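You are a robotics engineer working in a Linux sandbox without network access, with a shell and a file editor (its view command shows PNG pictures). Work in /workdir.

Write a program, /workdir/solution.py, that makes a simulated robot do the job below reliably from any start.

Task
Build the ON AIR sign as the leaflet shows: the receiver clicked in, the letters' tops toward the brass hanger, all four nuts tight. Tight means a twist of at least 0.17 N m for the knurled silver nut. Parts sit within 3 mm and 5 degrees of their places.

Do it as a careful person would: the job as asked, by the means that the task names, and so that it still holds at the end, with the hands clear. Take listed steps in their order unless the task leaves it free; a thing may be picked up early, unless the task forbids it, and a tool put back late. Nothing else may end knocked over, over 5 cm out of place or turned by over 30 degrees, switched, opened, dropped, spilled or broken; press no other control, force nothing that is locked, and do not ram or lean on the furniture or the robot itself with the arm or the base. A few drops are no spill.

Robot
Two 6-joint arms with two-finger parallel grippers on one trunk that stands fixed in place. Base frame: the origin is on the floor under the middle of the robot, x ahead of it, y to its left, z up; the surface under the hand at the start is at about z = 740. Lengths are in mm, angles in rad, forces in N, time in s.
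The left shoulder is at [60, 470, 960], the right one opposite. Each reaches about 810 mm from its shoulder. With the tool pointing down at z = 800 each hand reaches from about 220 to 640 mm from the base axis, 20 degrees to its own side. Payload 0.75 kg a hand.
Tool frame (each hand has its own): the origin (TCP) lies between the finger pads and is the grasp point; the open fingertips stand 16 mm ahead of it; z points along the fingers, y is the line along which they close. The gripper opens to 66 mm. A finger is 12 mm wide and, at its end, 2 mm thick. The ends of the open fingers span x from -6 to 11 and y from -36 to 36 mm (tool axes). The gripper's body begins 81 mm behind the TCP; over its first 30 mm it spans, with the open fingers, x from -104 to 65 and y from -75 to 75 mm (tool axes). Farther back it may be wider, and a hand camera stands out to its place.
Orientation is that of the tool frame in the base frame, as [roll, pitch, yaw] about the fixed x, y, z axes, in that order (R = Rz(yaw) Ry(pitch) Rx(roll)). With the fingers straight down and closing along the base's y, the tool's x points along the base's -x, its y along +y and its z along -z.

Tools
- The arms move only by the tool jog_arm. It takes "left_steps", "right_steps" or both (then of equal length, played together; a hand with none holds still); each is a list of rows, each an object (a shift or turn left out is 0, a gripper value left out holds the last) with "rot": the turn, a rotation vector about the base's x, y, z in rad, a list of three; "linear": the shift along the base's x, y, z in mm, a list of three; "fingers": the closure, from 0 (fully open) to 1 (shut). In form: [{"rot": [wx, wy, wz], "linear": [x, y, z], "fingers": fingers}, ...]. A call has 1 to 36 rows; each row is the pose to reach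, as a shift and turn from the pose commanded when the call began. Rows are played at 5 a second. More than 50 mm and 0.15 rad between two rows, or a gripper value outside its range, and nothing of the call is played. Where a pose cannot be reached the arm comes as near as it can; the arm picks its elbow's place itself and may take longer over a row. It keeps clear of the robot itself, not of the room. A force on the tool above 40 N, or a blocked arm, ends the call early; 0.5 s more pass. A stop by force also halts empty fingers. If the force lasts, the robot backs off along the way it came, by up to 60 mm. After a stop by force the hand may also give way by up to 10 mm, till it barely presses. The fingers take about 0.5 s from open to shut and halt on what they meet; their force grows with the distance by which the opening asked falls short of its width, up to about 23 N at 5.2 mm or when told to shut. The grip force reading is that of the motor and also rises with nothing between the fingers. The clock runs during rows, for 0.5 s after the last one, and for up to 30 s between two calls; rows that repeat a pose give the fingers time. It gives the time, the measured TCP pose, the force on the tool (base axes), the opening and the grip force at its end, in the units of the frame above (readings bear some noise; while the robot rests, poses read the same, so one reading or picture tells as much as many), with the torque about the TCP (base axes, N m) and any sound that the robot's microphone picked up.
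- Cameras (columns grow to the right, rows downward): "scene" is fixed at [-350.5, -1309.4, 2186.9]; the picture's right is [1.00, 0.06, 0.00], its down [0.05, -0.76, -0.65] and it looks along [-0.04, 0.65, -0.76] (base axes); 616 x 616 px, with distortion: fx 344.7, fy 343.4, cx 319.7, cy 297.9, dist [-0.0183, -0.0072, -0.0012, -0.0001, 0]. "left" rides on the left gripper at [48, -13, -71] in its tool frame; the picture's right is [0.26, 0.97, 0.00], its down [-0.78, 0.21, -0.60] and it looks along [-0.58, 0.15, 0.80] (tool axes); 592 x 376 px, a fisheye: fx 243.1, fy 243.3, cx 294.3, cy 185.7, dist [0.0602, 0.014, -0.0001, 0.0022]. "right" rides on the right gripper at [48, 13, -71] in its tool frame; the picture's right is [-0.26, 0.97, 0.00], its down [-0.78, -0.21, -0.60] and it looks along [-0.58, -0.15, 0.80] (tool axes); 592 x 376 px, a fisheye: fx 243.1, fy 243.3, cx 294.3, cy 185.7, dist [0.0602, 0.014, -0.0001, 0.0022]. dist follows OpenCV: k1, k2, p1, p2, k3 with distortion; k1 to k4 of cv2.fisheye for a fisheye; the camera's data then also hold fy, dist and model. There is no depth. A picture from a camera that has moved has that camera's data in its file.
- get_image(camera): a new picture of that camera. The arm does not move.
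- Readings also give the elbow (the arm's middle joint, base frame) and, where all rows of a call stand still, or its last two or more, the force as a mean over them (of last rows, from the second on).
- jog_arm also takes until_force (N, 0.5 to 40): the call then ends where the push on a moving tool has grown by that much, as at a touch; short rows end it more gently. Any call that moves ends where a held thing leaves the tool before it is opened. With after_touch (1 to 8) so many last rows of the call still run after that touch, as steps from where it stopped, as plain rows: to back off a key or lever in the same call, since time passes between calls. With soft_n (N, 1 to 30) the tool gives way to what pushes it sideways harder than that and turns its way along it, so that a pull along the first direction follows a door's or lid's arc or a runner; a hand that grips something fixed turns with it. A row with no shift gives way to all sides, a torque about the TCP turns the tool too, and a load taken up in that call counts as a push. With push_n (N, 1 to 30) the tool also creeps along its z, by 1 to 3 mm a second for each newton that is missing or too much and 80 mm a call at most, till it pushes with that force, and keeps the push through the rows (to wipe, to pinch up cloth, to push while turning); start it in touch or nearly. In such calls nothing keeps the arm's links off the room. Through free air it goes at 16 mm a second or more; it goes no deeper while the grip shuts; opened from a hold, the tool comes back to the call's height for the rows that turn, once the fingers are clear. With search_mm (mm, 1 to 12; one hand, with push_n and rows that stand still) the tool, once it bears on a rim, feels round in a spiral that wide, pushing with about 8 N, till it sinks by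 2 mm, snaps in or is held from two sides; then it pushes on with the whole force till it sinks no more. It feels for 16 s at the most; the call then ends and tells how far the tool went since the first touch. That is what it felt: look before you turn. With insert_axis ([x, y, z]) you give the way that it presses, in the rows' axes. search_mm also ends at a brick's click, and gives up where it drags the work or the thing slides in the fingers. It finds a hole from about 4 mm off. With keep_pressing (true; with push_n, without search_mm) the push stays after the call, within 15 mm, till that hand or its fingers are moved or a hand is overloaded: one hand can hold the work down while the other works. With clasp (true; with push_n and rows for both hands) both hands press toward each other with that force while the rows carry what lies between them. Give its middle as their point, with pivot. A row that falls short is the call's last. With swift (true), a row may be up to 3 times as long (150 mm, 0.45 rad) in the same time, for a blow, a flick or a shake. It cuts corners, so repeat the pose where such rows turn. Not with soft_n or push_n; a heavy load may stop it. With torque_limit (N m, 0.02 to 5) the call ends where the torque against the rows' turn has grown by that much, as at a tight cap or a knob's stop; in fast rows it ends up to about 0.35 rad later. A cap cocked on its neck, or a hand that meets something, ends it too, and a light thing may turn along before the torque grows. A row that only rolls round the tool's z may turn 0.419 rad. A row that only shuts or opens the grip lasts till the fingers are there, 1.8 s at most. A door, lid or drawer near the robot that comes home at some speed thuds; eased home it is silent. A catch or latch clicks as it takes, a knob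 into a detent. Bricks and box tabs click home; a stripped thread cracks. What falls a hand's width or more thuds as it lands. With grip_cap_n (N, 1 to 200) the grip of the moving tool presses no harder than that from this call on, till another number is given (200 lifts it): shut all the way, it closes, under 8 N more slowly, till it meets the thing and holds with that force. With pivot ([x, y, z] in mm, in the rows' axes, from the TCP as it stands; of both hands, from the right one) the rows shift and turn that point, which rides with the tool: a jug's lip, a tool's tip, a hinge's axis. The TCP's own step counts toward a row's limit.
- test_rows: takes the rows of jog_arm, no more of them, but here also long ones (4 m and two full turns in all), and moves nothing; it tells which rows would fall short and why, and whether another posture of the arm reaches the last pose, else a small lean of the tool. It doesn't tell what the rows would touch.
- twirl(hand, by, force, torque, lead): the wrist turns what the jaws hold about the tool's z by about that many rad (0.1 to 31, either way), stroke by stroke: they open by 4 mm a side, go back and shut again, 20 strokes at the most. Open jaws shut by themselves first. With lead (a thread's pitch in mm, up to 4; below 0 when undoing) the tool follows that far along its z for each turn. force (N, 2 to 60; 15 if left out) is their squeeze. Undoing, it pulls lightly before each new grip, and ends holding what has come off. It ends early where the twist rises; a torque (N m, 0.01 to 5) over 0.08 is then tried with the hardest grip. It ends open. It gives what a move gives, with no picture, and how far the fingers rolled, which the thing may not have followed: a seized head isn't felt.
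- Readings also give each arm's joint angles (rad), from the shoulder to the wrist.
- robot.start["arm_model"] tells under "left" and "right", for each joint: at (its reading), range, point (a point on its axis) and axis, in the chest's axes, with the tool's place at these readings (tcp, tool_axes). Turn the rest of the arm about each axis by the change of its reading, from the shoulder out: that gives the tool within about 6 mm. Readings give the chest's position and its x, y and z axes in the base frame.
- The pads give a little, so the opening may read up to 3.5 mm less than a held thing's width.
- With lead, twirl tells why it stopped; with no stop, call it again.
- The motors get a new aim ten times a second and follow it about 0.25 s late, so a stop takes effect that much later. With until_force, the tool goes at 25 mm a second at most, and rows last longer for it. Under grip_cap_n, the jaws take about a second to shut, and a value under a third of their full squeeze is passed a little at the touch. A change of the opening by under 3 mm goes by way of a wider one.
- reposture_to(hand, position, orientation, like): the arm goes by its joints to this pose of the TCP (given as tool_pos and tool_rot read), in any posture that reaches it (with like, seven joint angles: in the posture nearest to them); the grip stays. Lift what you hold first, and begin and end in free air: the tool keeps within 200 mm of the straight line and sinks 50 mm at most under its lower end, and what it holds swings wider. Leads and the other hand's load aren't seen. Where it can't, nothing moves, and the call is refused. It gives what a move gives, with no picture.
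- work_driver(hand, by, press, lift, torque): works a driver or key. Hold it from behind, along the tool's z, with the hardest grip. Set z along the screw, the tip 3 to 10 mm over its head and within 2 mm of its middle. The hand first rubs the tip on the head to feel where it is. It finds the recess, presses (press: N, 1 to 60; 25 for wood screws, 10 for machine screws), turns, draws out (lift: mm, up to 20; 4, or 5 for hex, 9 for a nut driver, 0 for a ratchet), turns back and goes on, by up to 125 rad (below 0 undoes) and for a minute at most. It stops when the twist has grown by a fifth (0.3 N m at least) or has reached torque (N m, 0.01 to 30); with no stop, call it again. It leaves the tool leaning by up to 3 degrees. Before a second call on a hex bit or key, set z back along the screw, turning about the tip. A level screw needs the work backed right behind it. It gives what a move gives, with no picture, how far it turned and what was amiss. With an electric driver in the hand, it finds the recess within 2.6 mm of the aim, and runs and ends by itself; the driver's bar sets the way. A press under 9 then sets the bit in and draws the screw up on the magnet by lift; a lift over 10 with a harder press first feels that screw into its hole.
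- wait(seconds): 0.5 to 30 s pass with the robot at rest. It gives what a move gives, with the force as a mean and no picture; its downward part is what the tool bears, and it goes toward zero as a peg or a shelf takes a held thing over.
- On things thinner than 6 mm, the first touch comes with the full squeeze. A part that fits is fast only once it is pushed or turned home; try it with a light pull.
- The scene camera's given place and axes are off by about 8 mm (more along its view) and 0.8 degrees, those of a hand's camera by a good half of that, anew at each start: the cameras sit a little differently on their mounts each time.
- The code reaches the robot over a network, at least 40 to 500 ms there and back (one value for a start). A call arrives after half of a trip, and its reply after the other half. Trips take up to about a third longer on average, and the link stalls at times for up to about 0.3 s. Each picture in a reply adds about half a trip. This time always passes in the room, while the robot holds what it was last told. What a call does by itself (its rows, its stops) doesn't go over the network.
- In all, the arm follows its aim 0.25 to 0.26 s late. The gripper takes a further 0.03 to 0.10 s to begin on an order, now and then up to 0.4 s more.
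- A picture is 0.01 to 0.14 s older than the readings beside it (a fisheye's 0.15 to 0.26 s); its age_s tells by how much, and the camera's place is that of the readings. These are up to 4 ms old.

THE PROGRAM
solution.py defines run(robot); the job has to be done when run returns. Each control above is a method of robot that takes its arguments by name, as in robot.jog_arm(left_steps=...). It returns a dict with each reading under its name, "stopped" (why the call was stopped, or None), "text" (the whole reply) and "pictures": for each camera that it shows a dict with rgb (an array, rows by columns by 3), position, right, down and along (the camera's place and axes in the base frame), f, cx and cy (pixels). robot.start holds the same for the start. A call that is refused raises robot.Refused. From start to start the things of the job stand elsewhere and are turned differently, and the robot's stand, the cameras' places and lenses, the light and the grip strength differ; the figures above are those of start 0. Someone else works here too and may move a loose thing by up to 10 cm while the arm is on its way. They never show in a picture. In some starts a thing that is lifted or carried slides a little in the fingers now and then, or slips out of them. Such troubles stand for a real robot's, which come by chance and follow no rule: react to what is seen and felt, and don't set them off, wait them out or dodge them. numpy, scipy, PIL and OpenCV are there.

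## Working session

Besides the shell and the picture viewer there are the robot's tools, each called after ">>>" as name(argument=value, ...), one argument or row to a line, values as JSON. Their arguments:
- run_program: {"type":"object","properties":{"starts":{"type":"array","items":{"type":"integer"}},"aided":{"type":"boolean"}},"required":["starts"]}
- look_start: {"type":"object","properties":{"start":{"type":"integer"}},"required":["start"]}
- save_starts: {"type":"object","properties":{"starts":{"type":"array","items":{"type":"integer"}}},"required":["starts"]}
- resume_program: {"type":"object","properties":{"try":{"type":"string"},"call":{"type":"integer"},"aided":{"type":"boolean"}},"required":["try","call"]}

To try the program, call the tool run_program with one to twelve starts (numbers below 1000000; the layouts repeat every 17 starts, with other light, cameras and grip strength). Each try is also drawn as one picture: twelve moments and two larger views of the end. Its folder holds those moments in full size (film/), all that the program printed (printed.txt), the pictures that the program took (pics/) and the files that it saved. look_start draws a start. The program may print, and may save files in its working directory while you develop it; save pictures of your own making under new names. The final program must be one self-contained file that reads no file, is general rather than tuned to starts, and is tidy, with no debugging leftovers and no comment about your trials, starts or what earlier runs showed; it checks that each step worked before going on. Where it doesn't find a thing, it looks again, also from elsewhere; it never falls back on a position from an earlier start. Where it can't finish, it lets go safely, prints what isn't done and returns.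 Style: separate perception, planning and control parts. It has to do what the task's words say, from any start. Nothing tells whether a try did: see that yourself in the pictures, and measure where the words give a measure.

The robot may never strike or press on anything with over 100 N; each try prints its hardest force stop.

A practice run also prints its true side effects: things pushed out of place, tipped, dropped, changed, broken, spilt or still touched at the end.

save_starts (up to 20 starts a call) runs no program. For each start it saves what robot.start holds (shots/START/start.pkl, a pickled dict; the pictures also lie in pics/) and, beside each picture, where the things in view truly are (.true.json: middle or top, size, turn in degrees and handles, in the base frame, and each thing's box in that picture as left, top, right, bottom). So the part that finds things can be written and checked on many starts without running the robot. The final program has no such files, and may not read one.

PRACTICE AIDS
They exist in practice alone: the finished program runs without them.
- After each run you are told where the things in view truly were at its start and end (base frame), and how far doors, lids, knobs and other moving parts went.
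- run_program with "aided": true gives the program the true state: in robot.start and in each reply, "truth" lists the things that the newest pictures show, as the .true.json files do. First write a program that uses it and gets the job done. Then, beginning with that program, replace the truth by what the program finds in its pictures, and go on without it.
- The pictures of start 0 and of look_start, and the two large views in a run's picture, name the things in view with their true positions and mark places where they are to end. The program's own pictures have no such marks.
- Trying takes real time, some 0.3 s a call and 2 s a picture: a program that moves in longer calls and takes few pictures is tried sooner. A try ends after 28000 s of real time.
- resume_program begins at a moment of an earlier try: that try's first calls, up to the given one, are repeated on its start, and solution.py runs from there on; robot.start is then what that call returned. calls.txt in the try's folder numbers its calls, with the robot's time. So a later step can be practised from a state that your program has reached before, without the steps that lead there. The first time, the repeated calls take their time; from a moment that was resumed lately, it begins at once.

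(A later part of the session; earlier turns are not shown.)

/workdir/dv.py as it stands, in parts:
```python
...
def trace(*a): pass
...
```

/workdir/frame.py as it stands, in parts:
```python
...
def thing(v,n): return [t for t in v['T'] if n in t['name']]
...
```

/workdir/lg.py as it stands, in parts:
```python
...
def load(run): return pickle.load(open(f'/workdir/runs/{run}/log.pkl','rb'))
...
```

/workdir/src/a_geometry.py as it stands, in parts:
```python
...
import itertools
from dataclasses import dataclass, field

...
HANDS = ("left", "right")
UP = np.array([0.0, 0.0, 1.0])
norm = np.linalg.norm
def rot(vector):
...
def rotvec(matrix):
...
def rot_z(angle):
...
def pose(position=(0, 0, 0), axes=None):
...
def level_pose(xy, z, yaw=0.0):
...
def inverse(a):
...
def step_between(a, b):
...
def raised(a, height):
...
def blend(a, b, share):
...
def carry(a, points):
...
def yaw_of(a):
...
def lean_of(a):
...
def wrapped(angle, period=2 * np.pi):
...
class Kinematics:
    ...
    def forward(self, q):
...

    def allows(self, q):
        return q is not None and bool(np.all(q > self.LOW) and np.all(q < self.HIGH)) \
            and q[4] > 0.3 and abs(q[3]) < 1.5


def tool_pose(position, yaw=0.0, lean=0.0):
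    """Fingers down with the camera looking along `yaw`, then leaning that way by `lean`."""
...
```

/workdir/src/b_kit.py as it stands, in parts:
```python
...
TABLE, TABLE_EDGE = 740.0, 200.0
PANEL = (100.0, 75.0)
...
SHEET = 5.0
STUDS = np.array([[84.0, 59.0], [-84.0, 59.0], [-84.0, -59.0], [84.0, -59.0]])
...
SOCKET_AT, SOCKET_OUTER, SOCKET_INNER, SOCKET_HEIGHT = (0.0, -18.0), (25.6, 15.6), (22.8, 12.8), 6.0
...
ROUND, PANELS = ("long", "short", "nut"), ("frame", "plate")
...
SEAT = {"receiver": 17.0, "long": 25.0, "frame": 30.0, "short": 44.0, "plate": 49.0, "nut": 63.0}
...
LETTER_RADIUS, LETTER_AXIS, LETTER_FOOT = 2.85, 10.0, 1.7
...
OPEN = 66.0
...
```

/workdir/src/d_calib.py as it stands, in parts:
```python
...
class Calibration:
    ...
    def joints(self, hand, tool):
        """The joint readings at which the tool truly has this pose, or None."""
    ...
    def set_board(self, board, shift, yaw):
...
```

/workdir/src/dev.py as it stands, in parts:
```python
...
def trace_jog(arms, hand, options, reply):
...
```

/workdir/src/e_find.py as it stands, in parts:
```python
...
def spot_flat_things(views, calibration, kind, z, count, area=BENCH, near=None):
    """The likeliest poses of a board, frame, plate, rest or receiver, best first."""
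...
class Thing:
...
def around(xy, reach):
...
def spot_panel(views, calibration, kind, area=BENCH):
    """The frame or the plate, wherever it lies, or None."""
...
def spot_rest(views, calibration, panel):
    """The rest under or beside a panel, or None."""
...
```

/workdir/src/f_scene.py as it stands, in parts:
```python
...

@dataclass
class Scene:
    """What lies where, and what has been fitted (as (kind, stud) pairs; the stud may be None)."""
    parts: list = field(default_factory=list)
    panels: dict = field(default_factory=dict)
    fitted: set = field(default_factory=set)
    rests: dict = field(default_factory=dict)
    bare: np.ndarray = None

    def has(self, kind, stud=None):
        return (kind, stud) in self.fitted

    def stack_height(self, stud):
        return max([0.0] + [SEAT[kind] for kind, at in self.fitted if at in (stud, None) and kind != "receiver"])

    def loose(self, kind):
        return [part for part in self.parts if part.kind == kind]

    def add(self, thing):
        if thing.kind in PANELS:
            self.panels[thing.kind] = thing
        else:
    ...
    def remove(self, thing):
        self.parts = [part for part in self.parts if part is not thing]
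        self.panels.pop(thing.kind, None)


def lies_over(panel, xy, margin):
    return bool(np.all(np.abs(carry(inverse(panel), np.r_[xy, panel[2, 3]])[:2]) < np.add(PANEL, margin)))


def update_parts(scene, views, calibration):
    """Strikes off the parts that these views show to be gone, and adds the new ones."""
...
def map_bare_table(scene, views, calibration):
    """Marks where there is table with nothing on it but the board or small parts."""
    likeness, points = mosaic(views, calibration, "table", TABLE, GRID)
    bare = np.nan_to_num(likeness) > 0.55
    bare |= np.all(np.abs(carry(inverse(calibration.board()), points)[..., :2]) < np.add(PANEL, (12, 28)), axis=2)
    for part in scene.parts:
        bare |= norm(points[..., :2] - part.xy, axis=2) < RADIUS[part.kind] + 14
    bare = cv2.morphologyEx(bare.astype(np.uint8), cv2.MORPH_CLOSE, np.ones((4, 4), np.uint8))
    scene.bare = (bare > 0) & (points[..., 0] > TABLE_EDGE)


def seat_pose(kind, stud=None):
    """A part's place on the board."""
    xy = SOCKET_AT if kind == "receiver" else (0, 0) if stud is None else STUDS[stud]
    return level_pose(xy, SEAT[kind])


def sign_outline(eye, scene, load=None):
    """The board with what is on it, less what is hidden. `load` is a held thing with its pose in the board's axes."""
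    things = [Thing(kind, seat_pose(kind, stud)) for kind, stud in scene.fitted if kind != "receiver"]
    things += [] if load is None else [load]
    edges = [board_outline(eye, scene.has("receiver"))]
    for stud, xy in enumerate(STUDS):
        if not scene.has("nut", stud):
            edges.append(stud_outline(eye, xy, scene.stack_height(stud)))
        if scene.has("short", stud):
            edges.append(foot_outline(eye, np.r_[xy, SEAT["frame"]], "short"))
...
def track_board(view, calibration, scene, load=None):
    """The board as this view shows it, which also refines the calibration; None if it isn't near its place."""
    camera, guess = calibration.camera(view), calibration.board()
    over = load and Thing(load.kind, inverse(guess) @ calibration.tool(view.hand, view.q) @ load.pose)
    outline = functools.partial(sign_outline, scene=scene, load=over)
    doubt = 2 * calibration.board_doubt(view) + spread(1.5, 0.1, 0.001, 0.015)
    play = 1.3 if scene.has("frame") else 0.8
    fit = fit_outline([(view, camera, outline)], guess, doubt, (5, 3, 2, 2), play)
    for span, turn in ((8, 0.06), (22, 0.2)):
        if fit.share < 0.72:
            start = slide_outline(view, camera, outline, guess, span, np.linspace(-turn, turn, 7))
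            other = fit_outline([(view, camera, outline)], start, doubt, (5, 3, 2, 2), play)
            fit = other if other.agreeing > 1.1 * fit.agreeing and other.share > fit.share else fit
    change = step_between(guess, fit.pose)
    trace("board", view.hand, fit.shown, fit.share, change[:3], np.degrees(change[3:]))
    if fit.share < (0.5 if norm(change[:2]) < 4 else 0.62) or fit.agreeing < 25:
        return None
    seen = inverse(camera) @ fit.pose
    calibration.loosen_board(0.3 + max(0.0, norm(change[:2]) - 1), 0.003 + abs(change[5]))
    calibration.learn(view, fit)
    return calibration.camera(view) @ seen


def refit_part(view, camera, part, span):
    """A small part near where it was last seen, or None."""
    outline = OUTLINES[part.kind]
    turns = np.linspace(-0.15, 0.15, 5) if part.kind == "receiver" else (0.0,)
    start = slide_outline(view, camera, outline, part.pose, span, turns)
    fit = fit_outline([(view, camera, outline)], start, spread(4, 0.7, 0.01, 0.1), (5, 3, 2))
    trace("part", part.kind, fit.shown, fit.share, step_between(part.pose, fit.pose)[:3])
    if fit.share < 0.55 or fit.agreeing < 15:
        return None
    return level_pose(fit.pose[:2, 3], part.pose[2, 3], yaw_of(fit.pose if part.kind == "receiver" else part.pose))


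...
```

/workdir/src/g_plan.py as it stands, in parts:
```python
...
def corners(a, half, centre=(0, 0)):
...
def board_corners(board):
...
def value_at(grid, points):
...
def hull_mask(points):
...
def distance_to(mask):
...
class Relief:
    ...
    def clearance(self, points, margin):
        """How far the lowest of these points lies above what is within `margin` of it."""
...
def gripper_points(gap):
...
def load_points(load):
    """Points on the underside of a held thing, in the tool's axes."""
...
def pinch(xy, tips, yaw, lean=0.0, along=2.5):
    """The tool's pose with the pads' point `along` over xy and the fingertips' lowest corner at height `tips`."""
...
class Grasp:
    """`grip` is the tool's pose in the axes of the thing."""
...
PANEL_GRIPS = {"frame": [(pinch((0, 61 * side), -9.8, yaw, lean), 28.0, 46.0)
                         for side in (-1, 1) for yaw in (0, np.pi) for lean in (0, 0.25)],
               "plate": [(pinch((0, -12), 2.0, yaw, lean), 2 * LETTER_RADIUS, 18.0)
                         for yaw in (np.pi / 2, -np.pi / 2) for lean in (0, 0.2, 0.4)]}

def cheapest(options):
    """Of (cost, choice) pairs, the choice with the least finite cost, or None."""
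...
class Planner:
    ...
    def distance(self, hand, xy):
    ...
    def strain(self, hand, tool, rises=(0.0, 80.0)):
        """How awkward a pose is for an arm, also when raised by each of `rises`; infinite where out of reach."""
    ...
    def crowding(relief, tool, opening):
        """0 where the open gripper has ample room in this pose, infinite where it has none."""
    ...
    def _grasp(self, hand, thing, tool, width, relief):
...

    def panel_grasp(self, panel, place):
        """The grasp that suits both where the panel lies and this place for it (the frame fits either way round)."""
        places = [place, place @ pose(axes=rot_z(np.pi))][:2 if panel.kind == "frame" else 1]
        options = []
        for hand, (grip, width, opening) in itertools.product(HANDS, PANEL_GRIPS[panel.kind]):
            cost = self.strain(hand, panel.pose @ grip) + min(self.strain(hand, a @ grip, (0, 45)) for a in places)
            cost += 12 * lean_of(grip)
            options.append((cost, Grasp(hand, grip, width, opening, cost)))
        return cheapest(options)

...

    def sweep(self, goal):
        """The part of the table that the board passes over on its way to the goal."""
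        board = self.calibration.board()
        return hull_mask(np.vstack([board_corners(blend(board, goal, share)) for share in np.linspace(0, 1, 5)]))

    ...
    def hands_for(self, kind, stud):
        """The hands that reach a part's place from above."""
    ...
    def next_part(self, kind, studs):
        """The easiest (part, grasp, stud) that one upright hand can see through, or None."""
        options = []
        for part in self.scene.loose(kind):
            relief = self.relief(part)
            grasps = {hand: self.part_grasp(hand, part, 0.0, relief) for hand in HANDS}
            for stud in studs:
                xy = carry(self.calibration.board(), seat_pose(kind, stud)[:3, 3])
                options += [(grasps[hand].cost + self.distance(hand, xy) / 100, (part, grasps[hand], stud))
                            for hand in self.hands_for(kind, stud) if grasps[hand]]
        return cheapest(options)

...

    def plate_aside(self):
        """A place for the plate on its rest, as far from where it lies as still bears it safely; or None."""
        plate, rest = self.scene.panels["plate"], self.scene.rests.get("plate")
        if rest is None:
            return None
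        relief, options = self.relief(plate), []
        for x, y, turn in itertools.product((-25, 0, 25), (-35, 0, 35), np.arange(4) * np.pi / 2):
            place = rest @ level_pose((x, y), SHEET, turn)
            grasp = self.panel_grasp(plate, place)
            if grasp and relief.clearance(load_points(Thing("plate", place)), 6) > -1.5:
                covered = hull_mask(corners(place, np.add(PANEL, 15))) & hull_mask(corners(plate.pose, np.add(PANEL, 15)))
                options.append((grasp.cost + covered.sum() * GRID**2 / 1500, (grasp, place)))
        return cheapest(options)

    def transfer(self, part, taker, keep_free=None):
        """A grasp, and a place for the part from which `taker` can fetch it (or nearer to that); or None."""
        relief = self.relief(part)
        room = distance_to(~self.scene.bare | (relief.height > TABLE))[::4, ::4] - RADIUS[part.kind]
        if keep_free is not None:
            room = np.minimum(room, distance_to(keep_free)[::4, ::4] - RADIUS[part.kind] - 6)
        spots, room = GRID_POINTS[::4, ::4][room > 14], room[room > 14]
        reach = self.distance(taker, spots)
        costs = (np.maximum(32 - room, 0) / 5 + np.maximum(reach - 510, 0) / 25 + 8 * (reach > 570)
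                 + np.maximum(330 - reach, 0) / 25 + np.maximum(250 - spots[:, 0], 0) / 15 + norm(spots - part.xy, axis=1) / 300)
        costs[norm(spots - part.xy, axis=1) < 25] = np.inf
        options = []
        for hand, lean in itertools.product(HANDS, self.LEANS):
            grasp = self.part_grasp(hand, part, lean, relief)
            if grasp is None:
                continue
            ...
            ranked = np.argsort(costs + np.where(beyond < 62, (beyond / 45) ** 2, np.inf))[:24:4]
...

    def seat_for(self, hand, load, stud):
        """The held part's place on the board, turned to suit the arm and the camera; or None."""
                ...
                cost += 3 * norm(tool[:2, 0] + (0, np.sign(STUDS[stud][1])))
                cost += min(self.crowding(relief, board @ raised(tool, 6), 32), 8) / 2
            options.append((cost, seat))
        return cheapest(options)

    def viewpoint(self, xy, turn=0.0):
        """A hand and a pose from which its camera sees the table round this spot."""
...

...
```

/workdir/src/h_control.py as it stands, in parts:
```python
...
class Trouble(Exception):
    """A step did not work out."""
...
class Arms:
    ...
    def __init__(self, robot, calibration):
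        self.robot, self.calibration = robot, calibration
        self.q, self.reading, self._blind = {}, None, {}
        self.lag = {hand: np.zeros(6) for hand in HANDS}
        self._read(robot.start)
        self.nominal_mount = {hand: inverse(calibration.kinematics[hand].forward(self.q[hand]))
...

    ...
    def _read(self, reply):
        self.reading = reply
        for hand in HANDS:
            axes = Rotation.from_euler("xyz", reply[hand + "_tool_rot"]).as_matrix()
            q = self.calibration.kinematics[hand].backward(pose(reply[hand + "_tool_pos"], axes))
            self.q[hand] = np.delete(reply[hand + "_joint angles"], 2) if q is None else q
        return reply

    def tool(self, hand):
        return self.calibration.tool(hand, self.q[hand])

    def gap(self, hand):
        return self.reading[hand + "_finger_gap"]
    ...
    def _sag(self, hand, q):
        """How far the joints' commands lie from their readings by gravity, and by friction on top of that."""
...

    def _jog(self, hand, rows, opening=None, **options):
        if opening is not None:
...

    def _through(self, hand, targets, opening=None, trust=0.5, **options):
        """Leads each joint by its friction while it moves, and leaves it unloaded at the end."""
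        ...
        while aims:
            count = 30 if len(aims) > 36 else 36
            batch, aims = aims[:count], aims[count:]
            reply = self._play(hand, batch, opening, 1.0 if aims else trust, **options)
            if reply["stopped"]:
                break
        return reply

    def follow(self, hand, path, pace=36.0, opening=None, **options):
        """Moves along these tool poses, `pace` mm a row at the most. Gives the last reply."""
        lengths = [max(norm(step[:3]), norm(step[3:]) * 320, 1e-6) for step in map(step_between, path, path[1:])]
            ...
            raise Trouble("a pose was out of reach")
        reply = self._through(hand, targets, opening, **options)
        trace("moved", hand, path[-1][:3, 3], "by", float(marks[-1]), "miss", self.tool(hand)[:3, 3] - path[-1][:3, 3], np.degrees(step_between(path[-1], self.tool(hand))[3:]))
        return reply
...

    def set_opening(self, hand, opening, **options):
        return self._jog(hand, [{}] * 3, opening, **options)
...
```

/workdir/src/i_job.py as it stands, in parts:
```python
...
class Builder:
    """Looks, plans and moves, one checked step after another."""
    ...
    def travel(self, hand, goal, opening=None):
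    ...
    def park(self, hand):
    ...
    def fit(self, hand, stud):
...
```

```bash
cd /workdir && python - <<'P'
import re
p='src/h_control.py'; s=open(p).read()

s=s.replace('''        self.q, self.reading, self._blind = {}, None, {}
        self.lag = {hand: np.zeros(6) for hand in HANDS}
''','''        self.q, self.reading, self.sounds, self._blind = {}, None, "", {}
        # What the readings don't tell: how far the joints trail their commands, and which way each tool
        # is commanded to point (with the number of readings that this rests on).
        self.lag = {hand: np.zeros(6) for hand in HANDS}
        self.axis = {hand: (-UP, 5) for hand in HANDS}
''')
s=s.replace('''        self.reading = reply
        for hand in HANDS:''','''        self.reading = reply
        self.sounds += str(reply.get("heard") or "")
        for hand in HANDS:''')
a=s.index('    def _jog(self'); b=s.index('    def _through(self')
s=s[:a]+'''    def _commanded(self, hand, q, lag=0.0):
        return self.calibration.kinematics[hand].forward(q + self._sag(hand, q)[0] + lag)

    def _jog(self, hand, rows, opening=None, **options):
        """Plays rows. A stop is a trouble unless one of the options asks for it."""
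        if opening is not None:
            rows = [dict(row, fingers=float(np.clip(1 - opening / OPEN, 0, 1))) for row in rows]
        before, lag, (axis, count) = self.q[hand], self.lag[hand], self.axis[hand]
        try:
            reply = self._read(self.robot.jog_arm(**{hand + "_steps": rows}, **options))
        except self.robot.Refused as refusal:
            raise Trouble(f"a move was refused: {refusal}") from refusal
        q = self.q[hand]
        if reply["stopped"] or "push_n" in options:
            self.lag[hand] = np.zeros(6) if reply["stopped"] else -self._sag(hand, q)[0]
            self.axis[hand] = self._commanded(hand, q, self.lag[hand])[:3, 2], 1
        else:
            self.lag[hand] = np.clip(lag + before - q, np.minimum(lag, 0), np.maximum(lag, 0))
            axis = count * rot(rows[-1].get("rot", np.zeros(3))) @ axis + self._commanded(hand, q)[:3, 2]
            self.axis[hand] = axis / norm(axis), count + 1
        trace_jog(self, hand, options, reply)
        if reply["stopped"] and not options:
            raise Trouble(f"the {hand} arm stopped: {reply['stopped']}")
        return reply

    def _play(self, hand, aims, opening, trust):
        """Aims the joints at these readings, a row each. `trust`: the share of a miss that is taken for lag."""
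        origin = self._commanded(hand, self.q[hand], self.lag[hand])
        commands = [self._commanded(hand, q) for q in aims]
        first = step_between(origin, commands[0])
        if norm(first[:3]) > 40 or norm(first[3:]) > 0.12:
            commands.insert(0, blend(origin, commands[0], 0.5))
        self._jog(hand, [{"linear": (command[:3, 3] - origin[:3, 3]).tolist(),
                          "rot": rotvec(command[:3, :3] @ origin[:3, :3].T).tolist()} for command in commands], opening)
        self.lag[hand] = trust * np.clip(aims[-1] - self.q[hand], -0.06, 0.06)

'''+s[b:]
s=s.replace('def _through(self, hand, targets, opening=None, trust=0.5, **options):','def _through(self, hand, targets, opening=None, trust=0.5):')
s=s.replace('''            count = 30 if len(aims) > 36 else 36
            batch, aims = aims[:count], aims[count:]
            reply = self._play(hand, batch, opening, 1.0 if aims else trust, **options)
            if reply["stopped"]:
                break
        return reply
''','''            count = 30 if len(aims) > 35 else 35
            batch, aims = aims[:count], aims[count:]
            self._play(hand, batch, opening, 1.0 if aims else trust)
''')
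s=s.replace('''    def follow(self, hand, path, pace=36.0, opening=None, **options):
        """Moves along these tool poses, `pace` mm a row at the most. Gives the last reply."""''','''    def follow(self, hand, path, pace, opening=None):
        """Moves along these tool poses, `pace` mm a row at the most."""''')
s=s.replace("        reply = self._through(hand, targets, opening, **options)\n","        self._through(hand, targets, opening)\n")
s=s.replace('''[3:]))
        return reply

    def move(self, hand, goal, pace=20.0, **options):
        return self.follow(hand, [self.tool(hand), goal], pace, **options)
''','''[3:]))

    def move(self, hand, goal, pace=20.0, opening=None):
        self.follow(hand, [self.tool(hand), goal], pace, opening)

    def rise(self, hand, height, pace=12.0):
        self.move(hand, raised(self.tool(hand), height), pace)
''')
a=s.index('    def set_opening(')
s=s[:a]+'''    def set_opening(self, hand, opening):
        self._jog(hand, [{}] * 3, opening)

    def press(self, hand, force):
        """Presses along the fingers with this force."""
        self._jog(hand, [{}] * 8, push_n=force)

    def feel_in(self, hand, width):
        """Presses down and feels round for the hole."""
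        self._jog(hand, [{}] * 3, push_n=9, search_mm=width, insert_axis=[0, 0, -1])

    def roll_room(self, hand):
        return self.calibration.kinematics[hand].roll_room(self.q[hand])

    def spin(self, hand, angle, opening, pace=0.4, limit=None):
        """Sets the opening, then turns the tool clockwise about its own axis. Tells whether it met the twist `limit`."""
        turns = np.linspace(0, angle, int(abs(angle) / pace) + 2)[1:]
        rows = [{}] * 2 + [{"rot": (wrapped(turn) * self.axis[hand][0]).tolist()} for turn in turns]
        return bool(self._jog(hand, rows, opening, **({"torque_limit": limit} if limit else {}))["stopped"])

    def twist(self, hand):
        """The twist with which the held thing resists a clockwise turn, in N m."""
        return -float(np.dot(self.reading[hand + "_moment"], self.tool(hand)[:3, 2]))


'''
open(p,'w').write(s)

p='src/a_geometry.py'; s=open(p).read()
s=s.replace('''    def allows(self, q):''','''    def roll_room(self, q):
        """How far the wrist can still turn clockwise, and anticlockwise, as seen from behind the tool."""
        return self.HIGH[5] - self.sign * q[5], self.sign * q[5] - self.LOW[5]

    def allows(self, q):''')
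open(p,'w').write(s)
P
cat > x5.py <<'P'
def _run(robot):
    b=Builder(robot); a=b.arms
    for h in HANDS: b.park(h)
    for h,s in (('left',1),('right',-1)):
        b.travel(h,tool_pose([330,60*s,900],-.5*s),OPEN)
        for i in range(7):
            t=a.reading['t']; T0=a.tool(h)
            try:
                r=a.spin(h,a.roll_room(h)[0],0,limit=(.2,.1,.05,.2,.2,.2,.2)[i],pace=(.4,.4,.4,.25,.4,.4,.4)[i]) if i!=5 else a.spin(h,1.2,0,.05,.22)
                trace('fwd',h,r,a.reading['t']-t,a.q[h]*1000,a.tool(h)[:3,3],a.tool(h)[:3,2]*1000,a.axis[h][0]*1000,a.twist(h),a.gap(h))
                t=a.reading['t']
                r=a.spin(h,-a.roll_room(h)[1],31)
                trace('back',h,r,a.reading['t']-t,a.q[h]*1000,a.tool(h)[:3,3],a.tool(h)[:3,2]*1000,a.axis[h][0]*1000,a.twist(h),a.gap(h))
            except Trouble as e: trace('trouble',e)
P
./build.sh "" "" x5.py
```

```text
(no output)
```

>>> run_program(
  starts=[3,6],
)

```text
start 3: the program ran to its end; ended at 158 s after 33 calls; force stops 0; side effects: none; picture: runs/010_start3/film.png
truly, at the start (base frame, mm): studded back board middle [457.0, 32.0, 774.0], turned 85.0 degrees; gold frame middle [495.0, 290.0, 757.0], turned -90.0 degrees; lettered clear plate middle [460.0, -316.0, 762.0], turned 33.0 degrees; long silver spacer middle [590.0, 113.0, 752.0], turned 57.0 degrees; short black spacer middle [437.0, 433.0, 747.0], turned -90.0 degrees; long silver spacer middle [600.0, -54.0, 752.0], turned 79.0 degrees; short black spacer middle [292.0, -209.0, 747.0], turned 111.0 degrees; long silver spacer middle [296.0, 287.0, 752.0], turned -16.0 degrees; short black spacer middle [325.0, 32.0, 747.0], turned 73.0 degrees; long silver spacer middle [499.0,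 -114.0, 752.0], turned 116.0 degrees; short black spacer middle [236.0, -122.0, 747.0], turned 19.0 degrees; white receiver middle [347.0, 211.0, 748.0], turned -40.0 degrees; knurled silver nut middle [271.0, 239.0, 747.0], turned 46.0 degrees; knurled silver nut middle [583.0, 25.0, 747.0], turned 175.0 degrees; knurled silver nut middle [302.0, 152.0, 747.0], turned 54.0 degrees; knurled silver nut middle [301.0, -295.0, 747.0], turned 124.0 degrees
truly, at the end (base frame, mm): studded back board middle [457.0, 32.0, 774.0], turned 85.0 degrees; gold frame middle [495.0, 290.0, 757.0], turned -90.0 degrees; lettered clear plate middle [460.0, -316.0, 762.0], turned 33.0 degrees; long silver spacer middle [590.0, 113.0, 752.0], turned 57.0 degrees; short black spacer middle [437.0, 433.0, 747.0], turned -90.0 degrees; short black spacer middle [292.0, -209.0, 747.0], turned 111.0 degrees; long silver spacer middle [296.0, 287.0, 752.0], turned -16.0 degrees; short black spacer middle [325.0, 32.0, 747.0], turned 73.0 degrees; long silver spacer middle [499.0, -114.0, 752.0], turned 116.0 degrees; short black spacer middle [236.0, -122.0, 747.0], turned 19.0 degrees; white receiver middle [347.0, 211.0, 748.0], turned -40.0 degrees; knurled silver nut middle [271.0, 239.0, 747.0], turned 46.0 degrees; knurled silver nut middle [583.0, 25.0, 747.0], turned 175.0 degrees; knurled silver nut middle [302.0, 152.0, 747.0], turned 54.0 degrees; knurled silver nut middle [301.0, -295.0, 747.0], turned 124.0 degrees; shipping label middle [458.0, 655.0, 815.0], turned -90.0 degrees

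start 6: the program ran to its end; ended at 156 s after 33 calls; force stops 0; side effects: none; picture: runs/010_start6/film.png
truly, at the start (base frame, mm): studded back board middle [418.0, -42.0, 774.0], turned -83.0 degrees; gold frame middle [495.0, 240.0, 757.0], turned -90.0 degrees; lettered clear plate middle [432.0, -396.0, 759.0], turned 87.0 degrees; long silver spacer middle [555.0, -24.0, 752.0], turned 22.0 degrees; short black spacer middle [254.0, 118.0, 747.0], turned 169.0 degrees; long silver spacer middle [543.0, -169.0, 752.0], turned 105.0 degrees; short black spacer middle [487.0, -193.0, 747.0], turned 16.0 degrees; long silver spacer middle [292.0, -40.0, 752.0], turned -114.0 degrees; short black spacer middle [334.0, 217.0, 747.0], turned 94.0 degrees; long silver spacer middle [294.0, -451.0, 752.0], turned 52.0 degrees; short black spacer middle [341.0, -201.0, 747.0], turned -171.0 degrees; white receiver middle [274.0, 24.0, 748.0], turned -11.0 degrees; knurled silver nut middle [320.0, 372.0, 747.0], turned 48.0 degrees; knurled silver nut middle [250.0, -102.0, 747.0], turned 139.0 degrees; knurled silver nut middle [299.0, 275.0, 747.0], turned 126.0 degrees; knurled silver nut middle [248.0, -337.0, 747.0], turned -118.0 degrees
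truly, at the end (base frame, mm): studded back board middle [418.0, -42.0, 774.0], turned -83.0 degrees; gold frame middle [495.0, 240.0, 757.0], turned -90.0 degrees; lettered clear plate middle [432.0, -396.0, 759.0], turned 87.0 degrees; long silver spacer middle [555.0, -24.0, 752.0], turned 22.0 degrees; short black spacer middle [254.0, 118.0, 747.0], turned 169.0 degrees; long silver spacer middle [543.0, -169.0, 752.0], turned 105.0 degrees; short black spacer middle [487.0, -193.0, 747.0], turned 16.0 degrees; long silver spacer middle [292.0, -40.0, 752.0], turned -114.0 degrees; short black spacer middle [334.0, 217.0, 747.0], turned 94.0 degrees; short black spacer middle [341.0, -201.0, 747.0], turned -171.0 degrees; white receiver middle [274.0, 24.0, 748.0], turned -11.0 degrees; knurled silver nut middle [320.0, 372.0, 747.0], turned 48.0 degrees; knurled silver nut middle [250.0, -102.0, 747.0], turned 139.0 degrees; knurled silver nut middle [299.0, 275.0, 747.0], turned 126.0 degrees; knurled silver nut middle [248.0, -337.0, 747.0], turned -118.0 degrees; shipping label middle [458.0, 605.0, 815.0], turned -90.0 degrees
```

```bash
cd /workdir; grep -v " jog " runs/010_start3/trace.txt | cut -c1-250; grep " jog " runs/010_start3/trace.txt | head -5 | cut -c1-300;  grep -c "True" runs/010_start6/trace.txt; grep trouble runs/010_start6/trace.txt
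```

```text
1 moved left [280. 400. 930.] by 296.59 miss [ 0.9 -1.9 -1.9] [-0.1  -0.    0.09]
2 moved right [ 280. -400.  930.] by 283.26 miss [ 0.4  0.7 -1.7] [-0.19  0.11 -0.09]
3 moved left [330.  60. 900.] by 363.81 miss [ 0.8  1.7 -0.7] [-0.26  0.29 -0.02]
4 fwd left False 3.40 [  986.53   534.79  1334.91    -3.19  1279.69 -2934.15] [330.6  61.9 899.5] [  -1.75    8.19 -999.96] [  14.52  -18.44 -999.72] 0.08 0.00
5 back left False 4.30 [ 986.26  535.6  1333.5    -2.53 1276.06 2924.59] [331.2  61.  899.5] [   0.05    4.31 -999.99] [  14.79  -18.55 -999.72] -0.07 31.00
6 fwd left False 5.50 [  987.26   535.61  1333.14    -4.79  1277.97 -2920.95] [331.   61.2 899.6] [   1.01    6.8  -999.98] [  15.1   -18.4  -999.72] 0.10 0.00
7 back left False 4.30 [ 987.46  535.44 1332.4    -6.61 1276.46 2924.96] [331.5  60.9 899.9] [   3.8     5.73 -999.98] [  15.6   -18.37 -999.71] -0.08 31.00
8 fwd left False 6.50 [  987.73   534.61  1332.43    -5.24  1282.75 -2934.38] [330.5  61.7 900.3] [  -0.32    9.61 -999.95] [  15.68  -18.02 -999.71] 0.12 0.00
9 back left False 4.30 [ 988.24  533.95 1333.22   -5.8  1283.48 2937.48] [330.2  61.9 900.4] [  -0.34   10.62 -999.94] [  15.75  -17.65 -999.72] -0.10 31.00
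10 fwd left False 6.10 [  988.27   533.43  1333.39    -6.07  1279.09 -2928.57] [330.7  61.2 900.6] [   2.48    6.8  -999.97] [  16.    -17.6  -999.72] 0.12 0.00
11 back left False 4.30 [ 988.79  533.5  1333.62   -4.79 1278.59 2925.76] [330.3  60.9 900.5] [   1.57    5.95 -999.98] [  16.16  -17.62 -999.71] -0.06 31.00
12 fwd left False 4.40 [  988.91   533.77  1332.8     -3.67  1275.79 -2926.62] [330.5  60.1 900.6] [   2.51    2.57 -999.99] [  16.36  -17.85 -999.71] 0.10 0.00
13 back left False 4.30 [ 988.76  534.82 1331.35   -4.57 1278.54 2922.67] [330.6  60.4 900.5] [   1.94    5.01 -999.99] [  16.5   -17.91 -999.7 ] -0.11 31.00
14 fwd left False 8.10 [ 989.32  533.37 1333.5    -7.5  1274.37 1746.1 ] [331.   60.3 900.6] [   6.19    3.63 -999.97] [  16.86  -18.03 -999.7 ] 0.13 0.00
15 back left False 2.10 [ 988.95  532.91 1334.26   -4.34 1276.58 2927.8 ] [330.3  60.6 900.6] [   2.28    4.09 -999.99] [  16.98  -18.12 -999.69] -0.13 31.00
16 fwd left False 4.40 [  989.11   534.11  1332.93    -4.58  1280.65 -2923.18] [330.   61.  900.4] [   0.32    7.49 -999.97] [  16.99  -18.03 -999.69] 0.09 0.00
17 back left False 4.30 [ 988.7   533.83 1333.76   -3.65 1282.45 2925.33] [329.7  61.5 900.3] [  -1.72    8.98 -999.96] [  16.9   -17.88 -999.7 ] -0.11 31.00
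18 moved left [280. 400. 930.] by 622.53 miss [ 0.4 -1.8 -1.3] [-0.03  0.11 -0.37]
19 moved right [330. -60. 900.] by 365.48 miss [-0.1 -0.9  0.6] [-0.03  0.4   0.14]
20 fwd right False 2.90 [ 988.25  534.04 1331.64    1.21 1278.2  2939.5 ] [329.9 -59.9 900.8] [   -2.22    -1.26 -1000.  ] [  12.03   21.54 -999.7 ] 0.13 0.00
21 back right False 4.30 [  988.7    535.15  1330.78     4.11  1276.85 -2927.08] [329.5 -59.1 900.5] [  -3.94    1.18 -999.99] [  12.13   21.93 -999.69] -0.10 31.00
22 fwd right False 5.50 [ 988.99  534.26 1332.31   -0.42 1274.94 2927.71] [330.1 -59.5 900.5] [    0.38    -0.15 -1000.  ] [  12.63   22.1  -999.68] 0.05 0.00
23 back right False 4.40 [  989.1    534.83  1330.29     1.62  1276.13 -2922.96] [329.9 -59.  900.8] [   -1.11     1.14 -1000.  ] [  12.92   22.36 -999.67] -0.09 31.00
24 fwd right False 7.50 [ 989.19  534.8  1333.12   -2.08 1275.28 2925.39] [330.1 -59.9 900. ] [    0.77    -2.44 -1000.  ] [  13.3    22.28 -999.66] 0.11 0.00
25 back right False 4.50 [  989.15   536.11  1328.44     4.11  1278.25 -2932.63] [329.5 -58.7 900.7] [  -3.95    1.15 -999.99] [  13.27   22.49 -999.66] -0.17 31.00
26 fwd right False 10.50 [ 989.35  535.35 1330.44   -2.05 1277.44 2939.53] [330.2 -59.6 900.5] [    0.74    -2.45 -1000.  ] [  13.58   22.42 -999.66] 0.14 0.00
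27 back right False 4.40 [  989.33   535.29  1330.18     1.04  1277.95 -2934.56] [329.7 -59.3 900.6] [   -1.84    -0.99 -1000.  ] [  13.67   22.45 -999.65] -0.10 31.00
28 fwd right False 4.30 [ 989.99  535.82 1332.44   -0.45 1282.46 2919.72] [328.8 -60.6 899.7] [  -4.65   -7.87 -999.96] [  13.58   22.04 -999.66] 0.14 0.00
29 back right False 4.30 [  989.21   534.97  1332.48     4.13  1275.29 -2916.59] [329.2 -59.1 900.1] [  -3.93    1.21 -999.99] [  13.54   22.22 -999.66] -0.11 31.00
30 fwd right False 7.40 [  989.43   534.85  1333.05     5.99  1270.04 -1746.91] [329.3 -58.1 900. ] [  -2.77    6.2  -999.98] [  13.56   22.65 -999.65] 0.13 0.00
31 back right False 2.10 [  989.51   536.84  1329.63     2.76  1279.65 -2922.87] [329.2 -59.3 900. ] [  -4.7    -2.34 -999.99] [  13.49   22.59 -999.65] -0.12 31.00
32 fwd right False 4.40 [ 989.04  536.31 1329.85   -1.54 1280.23 2925.08] [330.  -60.  900.2] [  -1.4    -4.82 -999.99] [  13.59   22.42 -999.66] 0.13 0.00
33 back right False 4.30 [  989.21   535.24  1330.28     2.08  1277.68 -2922.98] [329.6 -59.2 900.6] [   -2.54    -0.25 -1000.  ] [  13.62   22.47 -999.65] -0.11 31.00
4 jog left {'torque_limit': 0.2} [330.6  61.9 899.5] [0.9, -1.1, -0.4] 0.00 
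6 jog left {'torque_limit': 0.1} [331.   61.2 899.6] [0.6, -1.4, -1.5] 0.00 
8 jog left {'torque_limit': 0.05} [330.5  61.7 900.3] [-1.6, 1.8, -0.2] 0.00 
10 jog left {'torque_limit': 0.2} [330.7  61.2 900.6] [-1.4, 2.1, -0.7] 0.00 
12 jog left {'torque_limit': 0.2} [330.5  60.1 900.6] [2.5, -4.7, 1.0] 0.00 
0
```

```bash
cd /workdir && python - <<'P'
p='src/g_plan.py'; s=open(p).read()

s=s.replace('''               "plate": [(pinch((0, -12), 2.0, yaw, lean), 2 * LETTER_RADIUS, 18.0)
                         for yaw in (np.pi / 2, -np.pi / 2) for lean in (0, 0.2, 0.4)]}''','''               "plate": [(pinch((0, -12), 2.0, yaw, lean), 2 * LETTER_RADIUS, 18.0)
                         for yaw in (np.pi / 2, -np.pi / 2) for lean in (0, 0.2, 0.4, 0.58)]}''')
s=s.replace('''for side in (-1, 1) for yaw in (0, np.pi) for lean in (0, 0.25)],''','''for side in (-1, 1) for yaw in (0, np.pi) for lean in (0, 0.25, 0.5)],''')

a=s.index('    def panel_grasp('); b=s.index('    def sweep(')
s=s[:a]+'''    def panel_grasps(self, panel):
        """All ways to take a panel where it lies. The frame is gripped no deeper than there is room under it."""
        grasps, relief = [], self.relief(panel)
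        for grip, width, opening in PANEL_GRIPS[panel.kind]:
            lift = max(0.0, 0.8 - relief.clearance(carry(panel.pose @ grip, gripper_points(round(opening))), 2))
            for hand in HANDS:
                cost = self.strain(hand, panel.pose @ grip) + 12 * lean_of(grip) + lift / 3
                if lift < (6.5 if panel.kind == "frame" else 2) and np.isfinite(cost):
                    grasps.append(Grasp(hand, raised(grip, lift), width, opening, cost))
        return grasps

    def grasp_towards(self, kind, grasps, place):
        """Of a panel's grasps, the one that best suits this place too (the frame goes either way round), or None."""
        places = [place, place @ pose(axes=rot_z(np.pi))][:2 if kind == "frame" else 1]
        costs = [grasp.cost + min(self.strain(grasp.hand, a @ grasp.grip, (0, 45)) for a in places) for grasp in grasps]
        return cheapest((cost, replace(grasp, cost=cost)) for cost, grasp in zip(costs, grasps))

    def panel_grasp(self, panel):
        """The grasp by which a panel can be both taken and fitted, or None."""
        return self.grasp_towards(panel.kind, self.panel_grasps(panel), self.calibration.board() @ seat_pose(panel.kind))

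    def board_grasp(self, goal):
        """A hold on the socket's walls, or on the fitted plate, by which the board can be slid to the goal; or None."""
        board, relief, options = self.calibration.board(), self.relief(), []
        if self.scene.has("plate"):
            for hand, (grip, width, opening) in itertools.product(HANDS, PANEL_GRIPS["plate"]):
                grip = seat_pose("plate") @ grip
                options.append((self.strain(hand, board @ grip), Grasp(hand, grip, width, opening)))
        else:
            for hand, lean, k in itertools.product(HANDS, self.LEANS, range(4)):
                tool = board @ pinch(SOCKET_AT, 1.0, k * np.pi / 2, lean)
                cost, grasp = self._grasp(hand, board, tool, 2 * SOCKET_OUTER[1 - k % 2], relief)
                options.append((cost + 0.5 * (k % 2), grasp))
        return cheapest((cost + self.strain(grasp.hand, goal @ grasp.grip) + 6 * lean_of(grasp.grip), grasp)
                        for cost, grasp in options)

    def reaches(self, board):
        """How far each stud, and the socket, lies from the nearer shoulder."""
        places = carry(board, np.c_[np.vstack([STUDS, SOCKET_AT]), np.zeros(5)])
        return np.min([self.distance(hand, places) for hand in HANDS], axis=0)

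    def board_in_reach(self):
        board = self.calibration.board()
        return self.reaches(board).max() < 575 and board_corners(board)[:, 0].min() > TABLE_EDGE - 25

    def site_cost(self, board, panel_grasps):
        """How awkward it is to build the sign with the board here."""
        reach, brink = self.reaches(board), board_corners(board)[:, 0].min() - TABLE_EDGE
        if reach.max() > 562 or brink < 10:
            return np.inf
        grasps = [self.grasp_towards(kind, ways, board @ seat_pose(kind)) for kind, ways in panel_grasps.items()]
        return (((np.maximum(reach[:4] - 490, 0) / 45) ** 2).sum() + max(0, 35 - brink) / 20
                + sum(grasp.cost if grasp else 20 for grasp in grasps))

'''+s[b:]
s=s.replace('''        options = []
        for goal in goals:
            cost = self.site_cost(goal)
''','''        options, panel_grasps = [], {kind: self.panel_grasps(panel) for kind, panel in self.scene.panels.items()}
        for goal in goals:
            cost = self.site_cost(goal, panel_grasps)
''')
s=s.replace('''                options += [(grasps[hand].cost + self.distance(hand, xy) / 100, (part, grasps[hand], stud))
                            for hand in self.hands_for(kind, stud) if grasps[hand]]''','''                options += [(grasps[hand].cost + self.distance(hand, xy) / 100 + 3 * self.scene.misses_at(part.xy),
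                             (part, grasps[hand], stud)) for hand in self.hands_for(kind, stud) if grasps[hand]]''')

a=s.index('    def plate_aside('); b=s.index('    def transfer(')
s=s[:a]+'''    def panel_aside(self, panel, keep_free):
        """A grasp and a better place for a panel, on its rest or on the table, away from `keep_free`; or None."""
        relief, kind, rest = self.relief(panel), panel.kind, self.scene.rests.get(panel.kind)
        room, grasps = distance_to(~self.scene.bare | (relief.height > TABLE)), self.panel_grasps(panel)
        places = [level_pose((x, y), TABLE + SHEET, turn * np.pi / 4)
                  for x in range(290, 600, 30) for y in range(-480, 481, 30) for turn in range(8)]
        places = [a for a in places if value_at(room, load_points(Thing(kind, a))).min() > 10]
        if rest is not None:
            on_rest = [rest @ level_pose((x, y), SHEET, turn * np.pi / 2)
                       for x in (-25, 0, 25) for y in (-35, 0, 35) for turn in range(4)]
            places += [a for a in on_rest if relief.clearance(load_points(Thing(kind, a)), 6) > -1.5]
        options, seat = [], self.calibration.board() @ seat_pose(kind)
        for place in places:
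            onward = min(self.strain(hand, place @ grip) + self.strain(hand, seat @ grip, (0, 45)) + 12 * lean_of(grip)
                         for hand in HANDS for grip, _, _ in PANEL_GRIPS[kind])
            covered = (hull_mask(corners(place, np.add(PANEL, 15))) & keep_free).sum() / max(keep_free.sum(), 1)
            options += [(grasp.cost + self.strain(grasp.hand, place @ grasp.grip) + min(onward, 20) + 25 * covered,
                         (grasp, place)) for grasp in grasps]
        return cheapest(options)

'''+s[b:]
s=s.replace('''                cost += min(self.crowding(relief, board @ raised(tool, 6), 32), 8) / 2
''','''                cost += min(self.crowding(relief, board @ raised(tool, 6), 32), 8) / 2
                if load.kind == "nut":
                    room = self.calibration.kinematics[hand].roll_room(self.calibration.joints(hand, board @ tool))
                    cost += 3 * np.maximum(np.subtract((2.0, 0.8), room), 0).sum()
''')
s=s.replace('''    def viewpoint(self''','''    def reach_for(self, kind, stud, tips):
        """A hand, and its pose in the board's axes with the fingertips `tips` above a fitted part's top."""
        hand, part = self.hands_for(kind, stud)[0], inverse(pinch((0, 0), tips, 0.0, along=0.5))
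        seat = self.seat_for(hand, Thing(kind, part), stud)
        return hand, None if seat is None else seat @ inverse(part)

    def viewpoint(self''')
open(p,'w').write(s)

p='src/a_geometry.py'; s=open(p).read()
s=s.replace('from dataclasses import dataclass, field','from dataclasses import dataclass, field, replace')
open(p,'w').write(s)

p='src/f_scene.py'; s=open(p).read()
a=s.index('@dataclass\nclass Scene'); b=s.index('    def stack_height')
s=s[:a]+'''@dataclass
class Scene:
    """What lies where, and how far the sign has got. Its parts are (kind, stud) pairs; the stud may be None."""
    parts: list = field(default_factory=list)
    panels: dict = field(default_factory=dict)
    rests: dict = field(default_factory=dict)
    bare: np.ndarray = None
    fitted: set = field(default_factory=set)
    fastened: set = field(default_factory=set)
    # Spots to look at again right away, spots that a panel used to cover, and spots where a grasp came to nothing.
    unsure: list = field(default_factory=list)
    uncovered: list = field(default_factory=list)
    misses: list = field(default_factory=list)

    def has(self, kind, stud=None):
        return (kind, stud) in self.fitted

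    def misses_at(self, xy):
        return sum(norm(xy - spot) < 12 for spot in self.misses)

'''+s[b:]
s=s.replace('''        return [part for part in self.parts if part.kind == kind]
''','''        return [part for part in self.parts if part.kind == kind and self.misses_at(part.xy) < 3]
''')
s=s.replace('''        self.panels.pop(thing.kind, None)
''','''        self.panels.pop(thing.kind, None)

    def doubt(self, thing):
        self.remove(thing)
        self.unsure.append(thing.xy)
        self.misses.append(thing.xy)
''')
s=s.replace('''    scene.bare = (bare > 0) & (points[..., 0] > TABLE_EDGE)
''','''    bare = (bare > 0) & (points[..., 0] > TABLE_EDGE)
    scene.bare = bare if scene.bare is None else bare | scene.bare


def take_stock(scene, views, calibration):
    """Brings the scene up to date with these views."""
    for kind in PANELS:
        if kind not in scene.panels and not scene.has(kind):
            panel = spot_panel(views, calibration, kind)
            if panel is not None:
                scene.add(panel)
        if kind in scene.panels and scene.bare is None:
            rest = spot_rest(views, calibration, scene.panels[kind])
            if rest is not None:
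                scene.rests[kind] = rest
    update_parts(scene, views, calibration)
    map_bare_table(scene, views, calibration)
''')
s=s.replace('''    if fit.share < (0.5 if norm(change[:2]) < 4 else 0.62) or fit.agreeing < 25:
        return None
''','''    if fit.share < (0.5 if norm(change[:2]) < 4 else 0.62) or fit.agreeing < 25:
        return guess if fit.shown < 40 else None
''')
s=s.replace('''def refit_part(''','''def find_board_again(views, calibration, scene):
    """Looks for the board, by the topmost panel on it, all round its last place. Tells whether it was found."""
    last = calibration.board()
    kind, height = next((entry for entry in (("plate", SEAT["plate"] + LETTER_AXIS), ("frame", SEAT["frame"]))
                         if scene.has(entry[0])), ("board", 0.0))
    for spot in spot_flat_things(views, calibration, kind, last[2, 3] + height, 2, around(last[:2, 3], 260)):
        yaw = yaw_of(last) + wrapped(yaw_of(spot) - yaw_of(last), np.pi)
        calibration.set_board(level_pose(spot[:2, 3], 0, yaw), 6, 0.05)
        if sum(track_board(view, calibration, scene) is not None for view in views) > len(views) / 2:
            return True
    calibration.set_board(last, 6, 0.05)
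    return False


def refit_part(''')
open(p,'w').write(s)
P
grep -n "def spot_rest" -A5 src/e_find.py; cat t14.py
```

```text
253:def spot_rest(views, calibration, panel):
254-    """The rest under or beside a panel, or None."""
255-    poses = spot_flat_things(views, calibration, "rest", TABLE + REST_HEIGHT, 1, around(panel.xy, 300), panel.xy)
256-    return poses[0] if poses else None
257-
258-
from dv import *
import dv
def scene_of(s):
    T=truth(s); C=Calibration(); S=Scene(); rests={}
    for k,c,y in T:
        if k=='board': C.set_board(level_pose(c,754,y),1,.01)
        elif k in PANELS: S.panels[k]=Thing(k,level_pose(c,759,y))
        else: S.parts.append(Thing(k,level_pose(c,TABLE+HEIGHT[k],y)))
    f=S.panels['frame'].xy; S.rests={'frame':level_pose(f,754,np.pi/2),'plate':level_pose(f-[0,540],754,np.pi/2)}
    g=GRID_POINTS; S.bare=(g[...,0]>200)&(g[...,0]<615)&(g[...,1]>-470)&(g[...,1]<560)
    S.parts=[p for p in S.parts if not lies_over(S.panels['plate'].pose,p.xy,-2)]
    return C,S,Planner(C,S)
if __name__=='__main__':
  for s in range(17):
    C,S,P=scene_of(s); t0=time.time(); g=P.site(); t1=time.time()-t0
    if g is None: print(s,'NO SITE'); continue
    gr=P.board_grasp(g); sw=P.sweep(g); way=P.in_the_way(sw); o=[]
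    for p in way:
        t0=time.time(); r=P.transfer(p,P.nearer_hand(p.xy),sw); t2=time.time()-t0
        if r is None: o.append(p.kind+' NONE'); continue
        o.append('%s %s l%.2f c%.1f->%d,%d'%(p.kind,r[0].hand[0],lean_of(r[0].grip),r[0].cost,*r[1][:2,3])); p.pose=r[1]
    print(s,'%.1fs %.1fs'%(t1,t2),g[:2,3],'turn %d'%np.degrees(step_between(C.board(),g)[5]),'cost %.1f'%P.site_cost(g),gr.hand,'lean %.2f w %d c %.1f'%(lean_of(gr.grip),gr.width,gr.cost),o)
```

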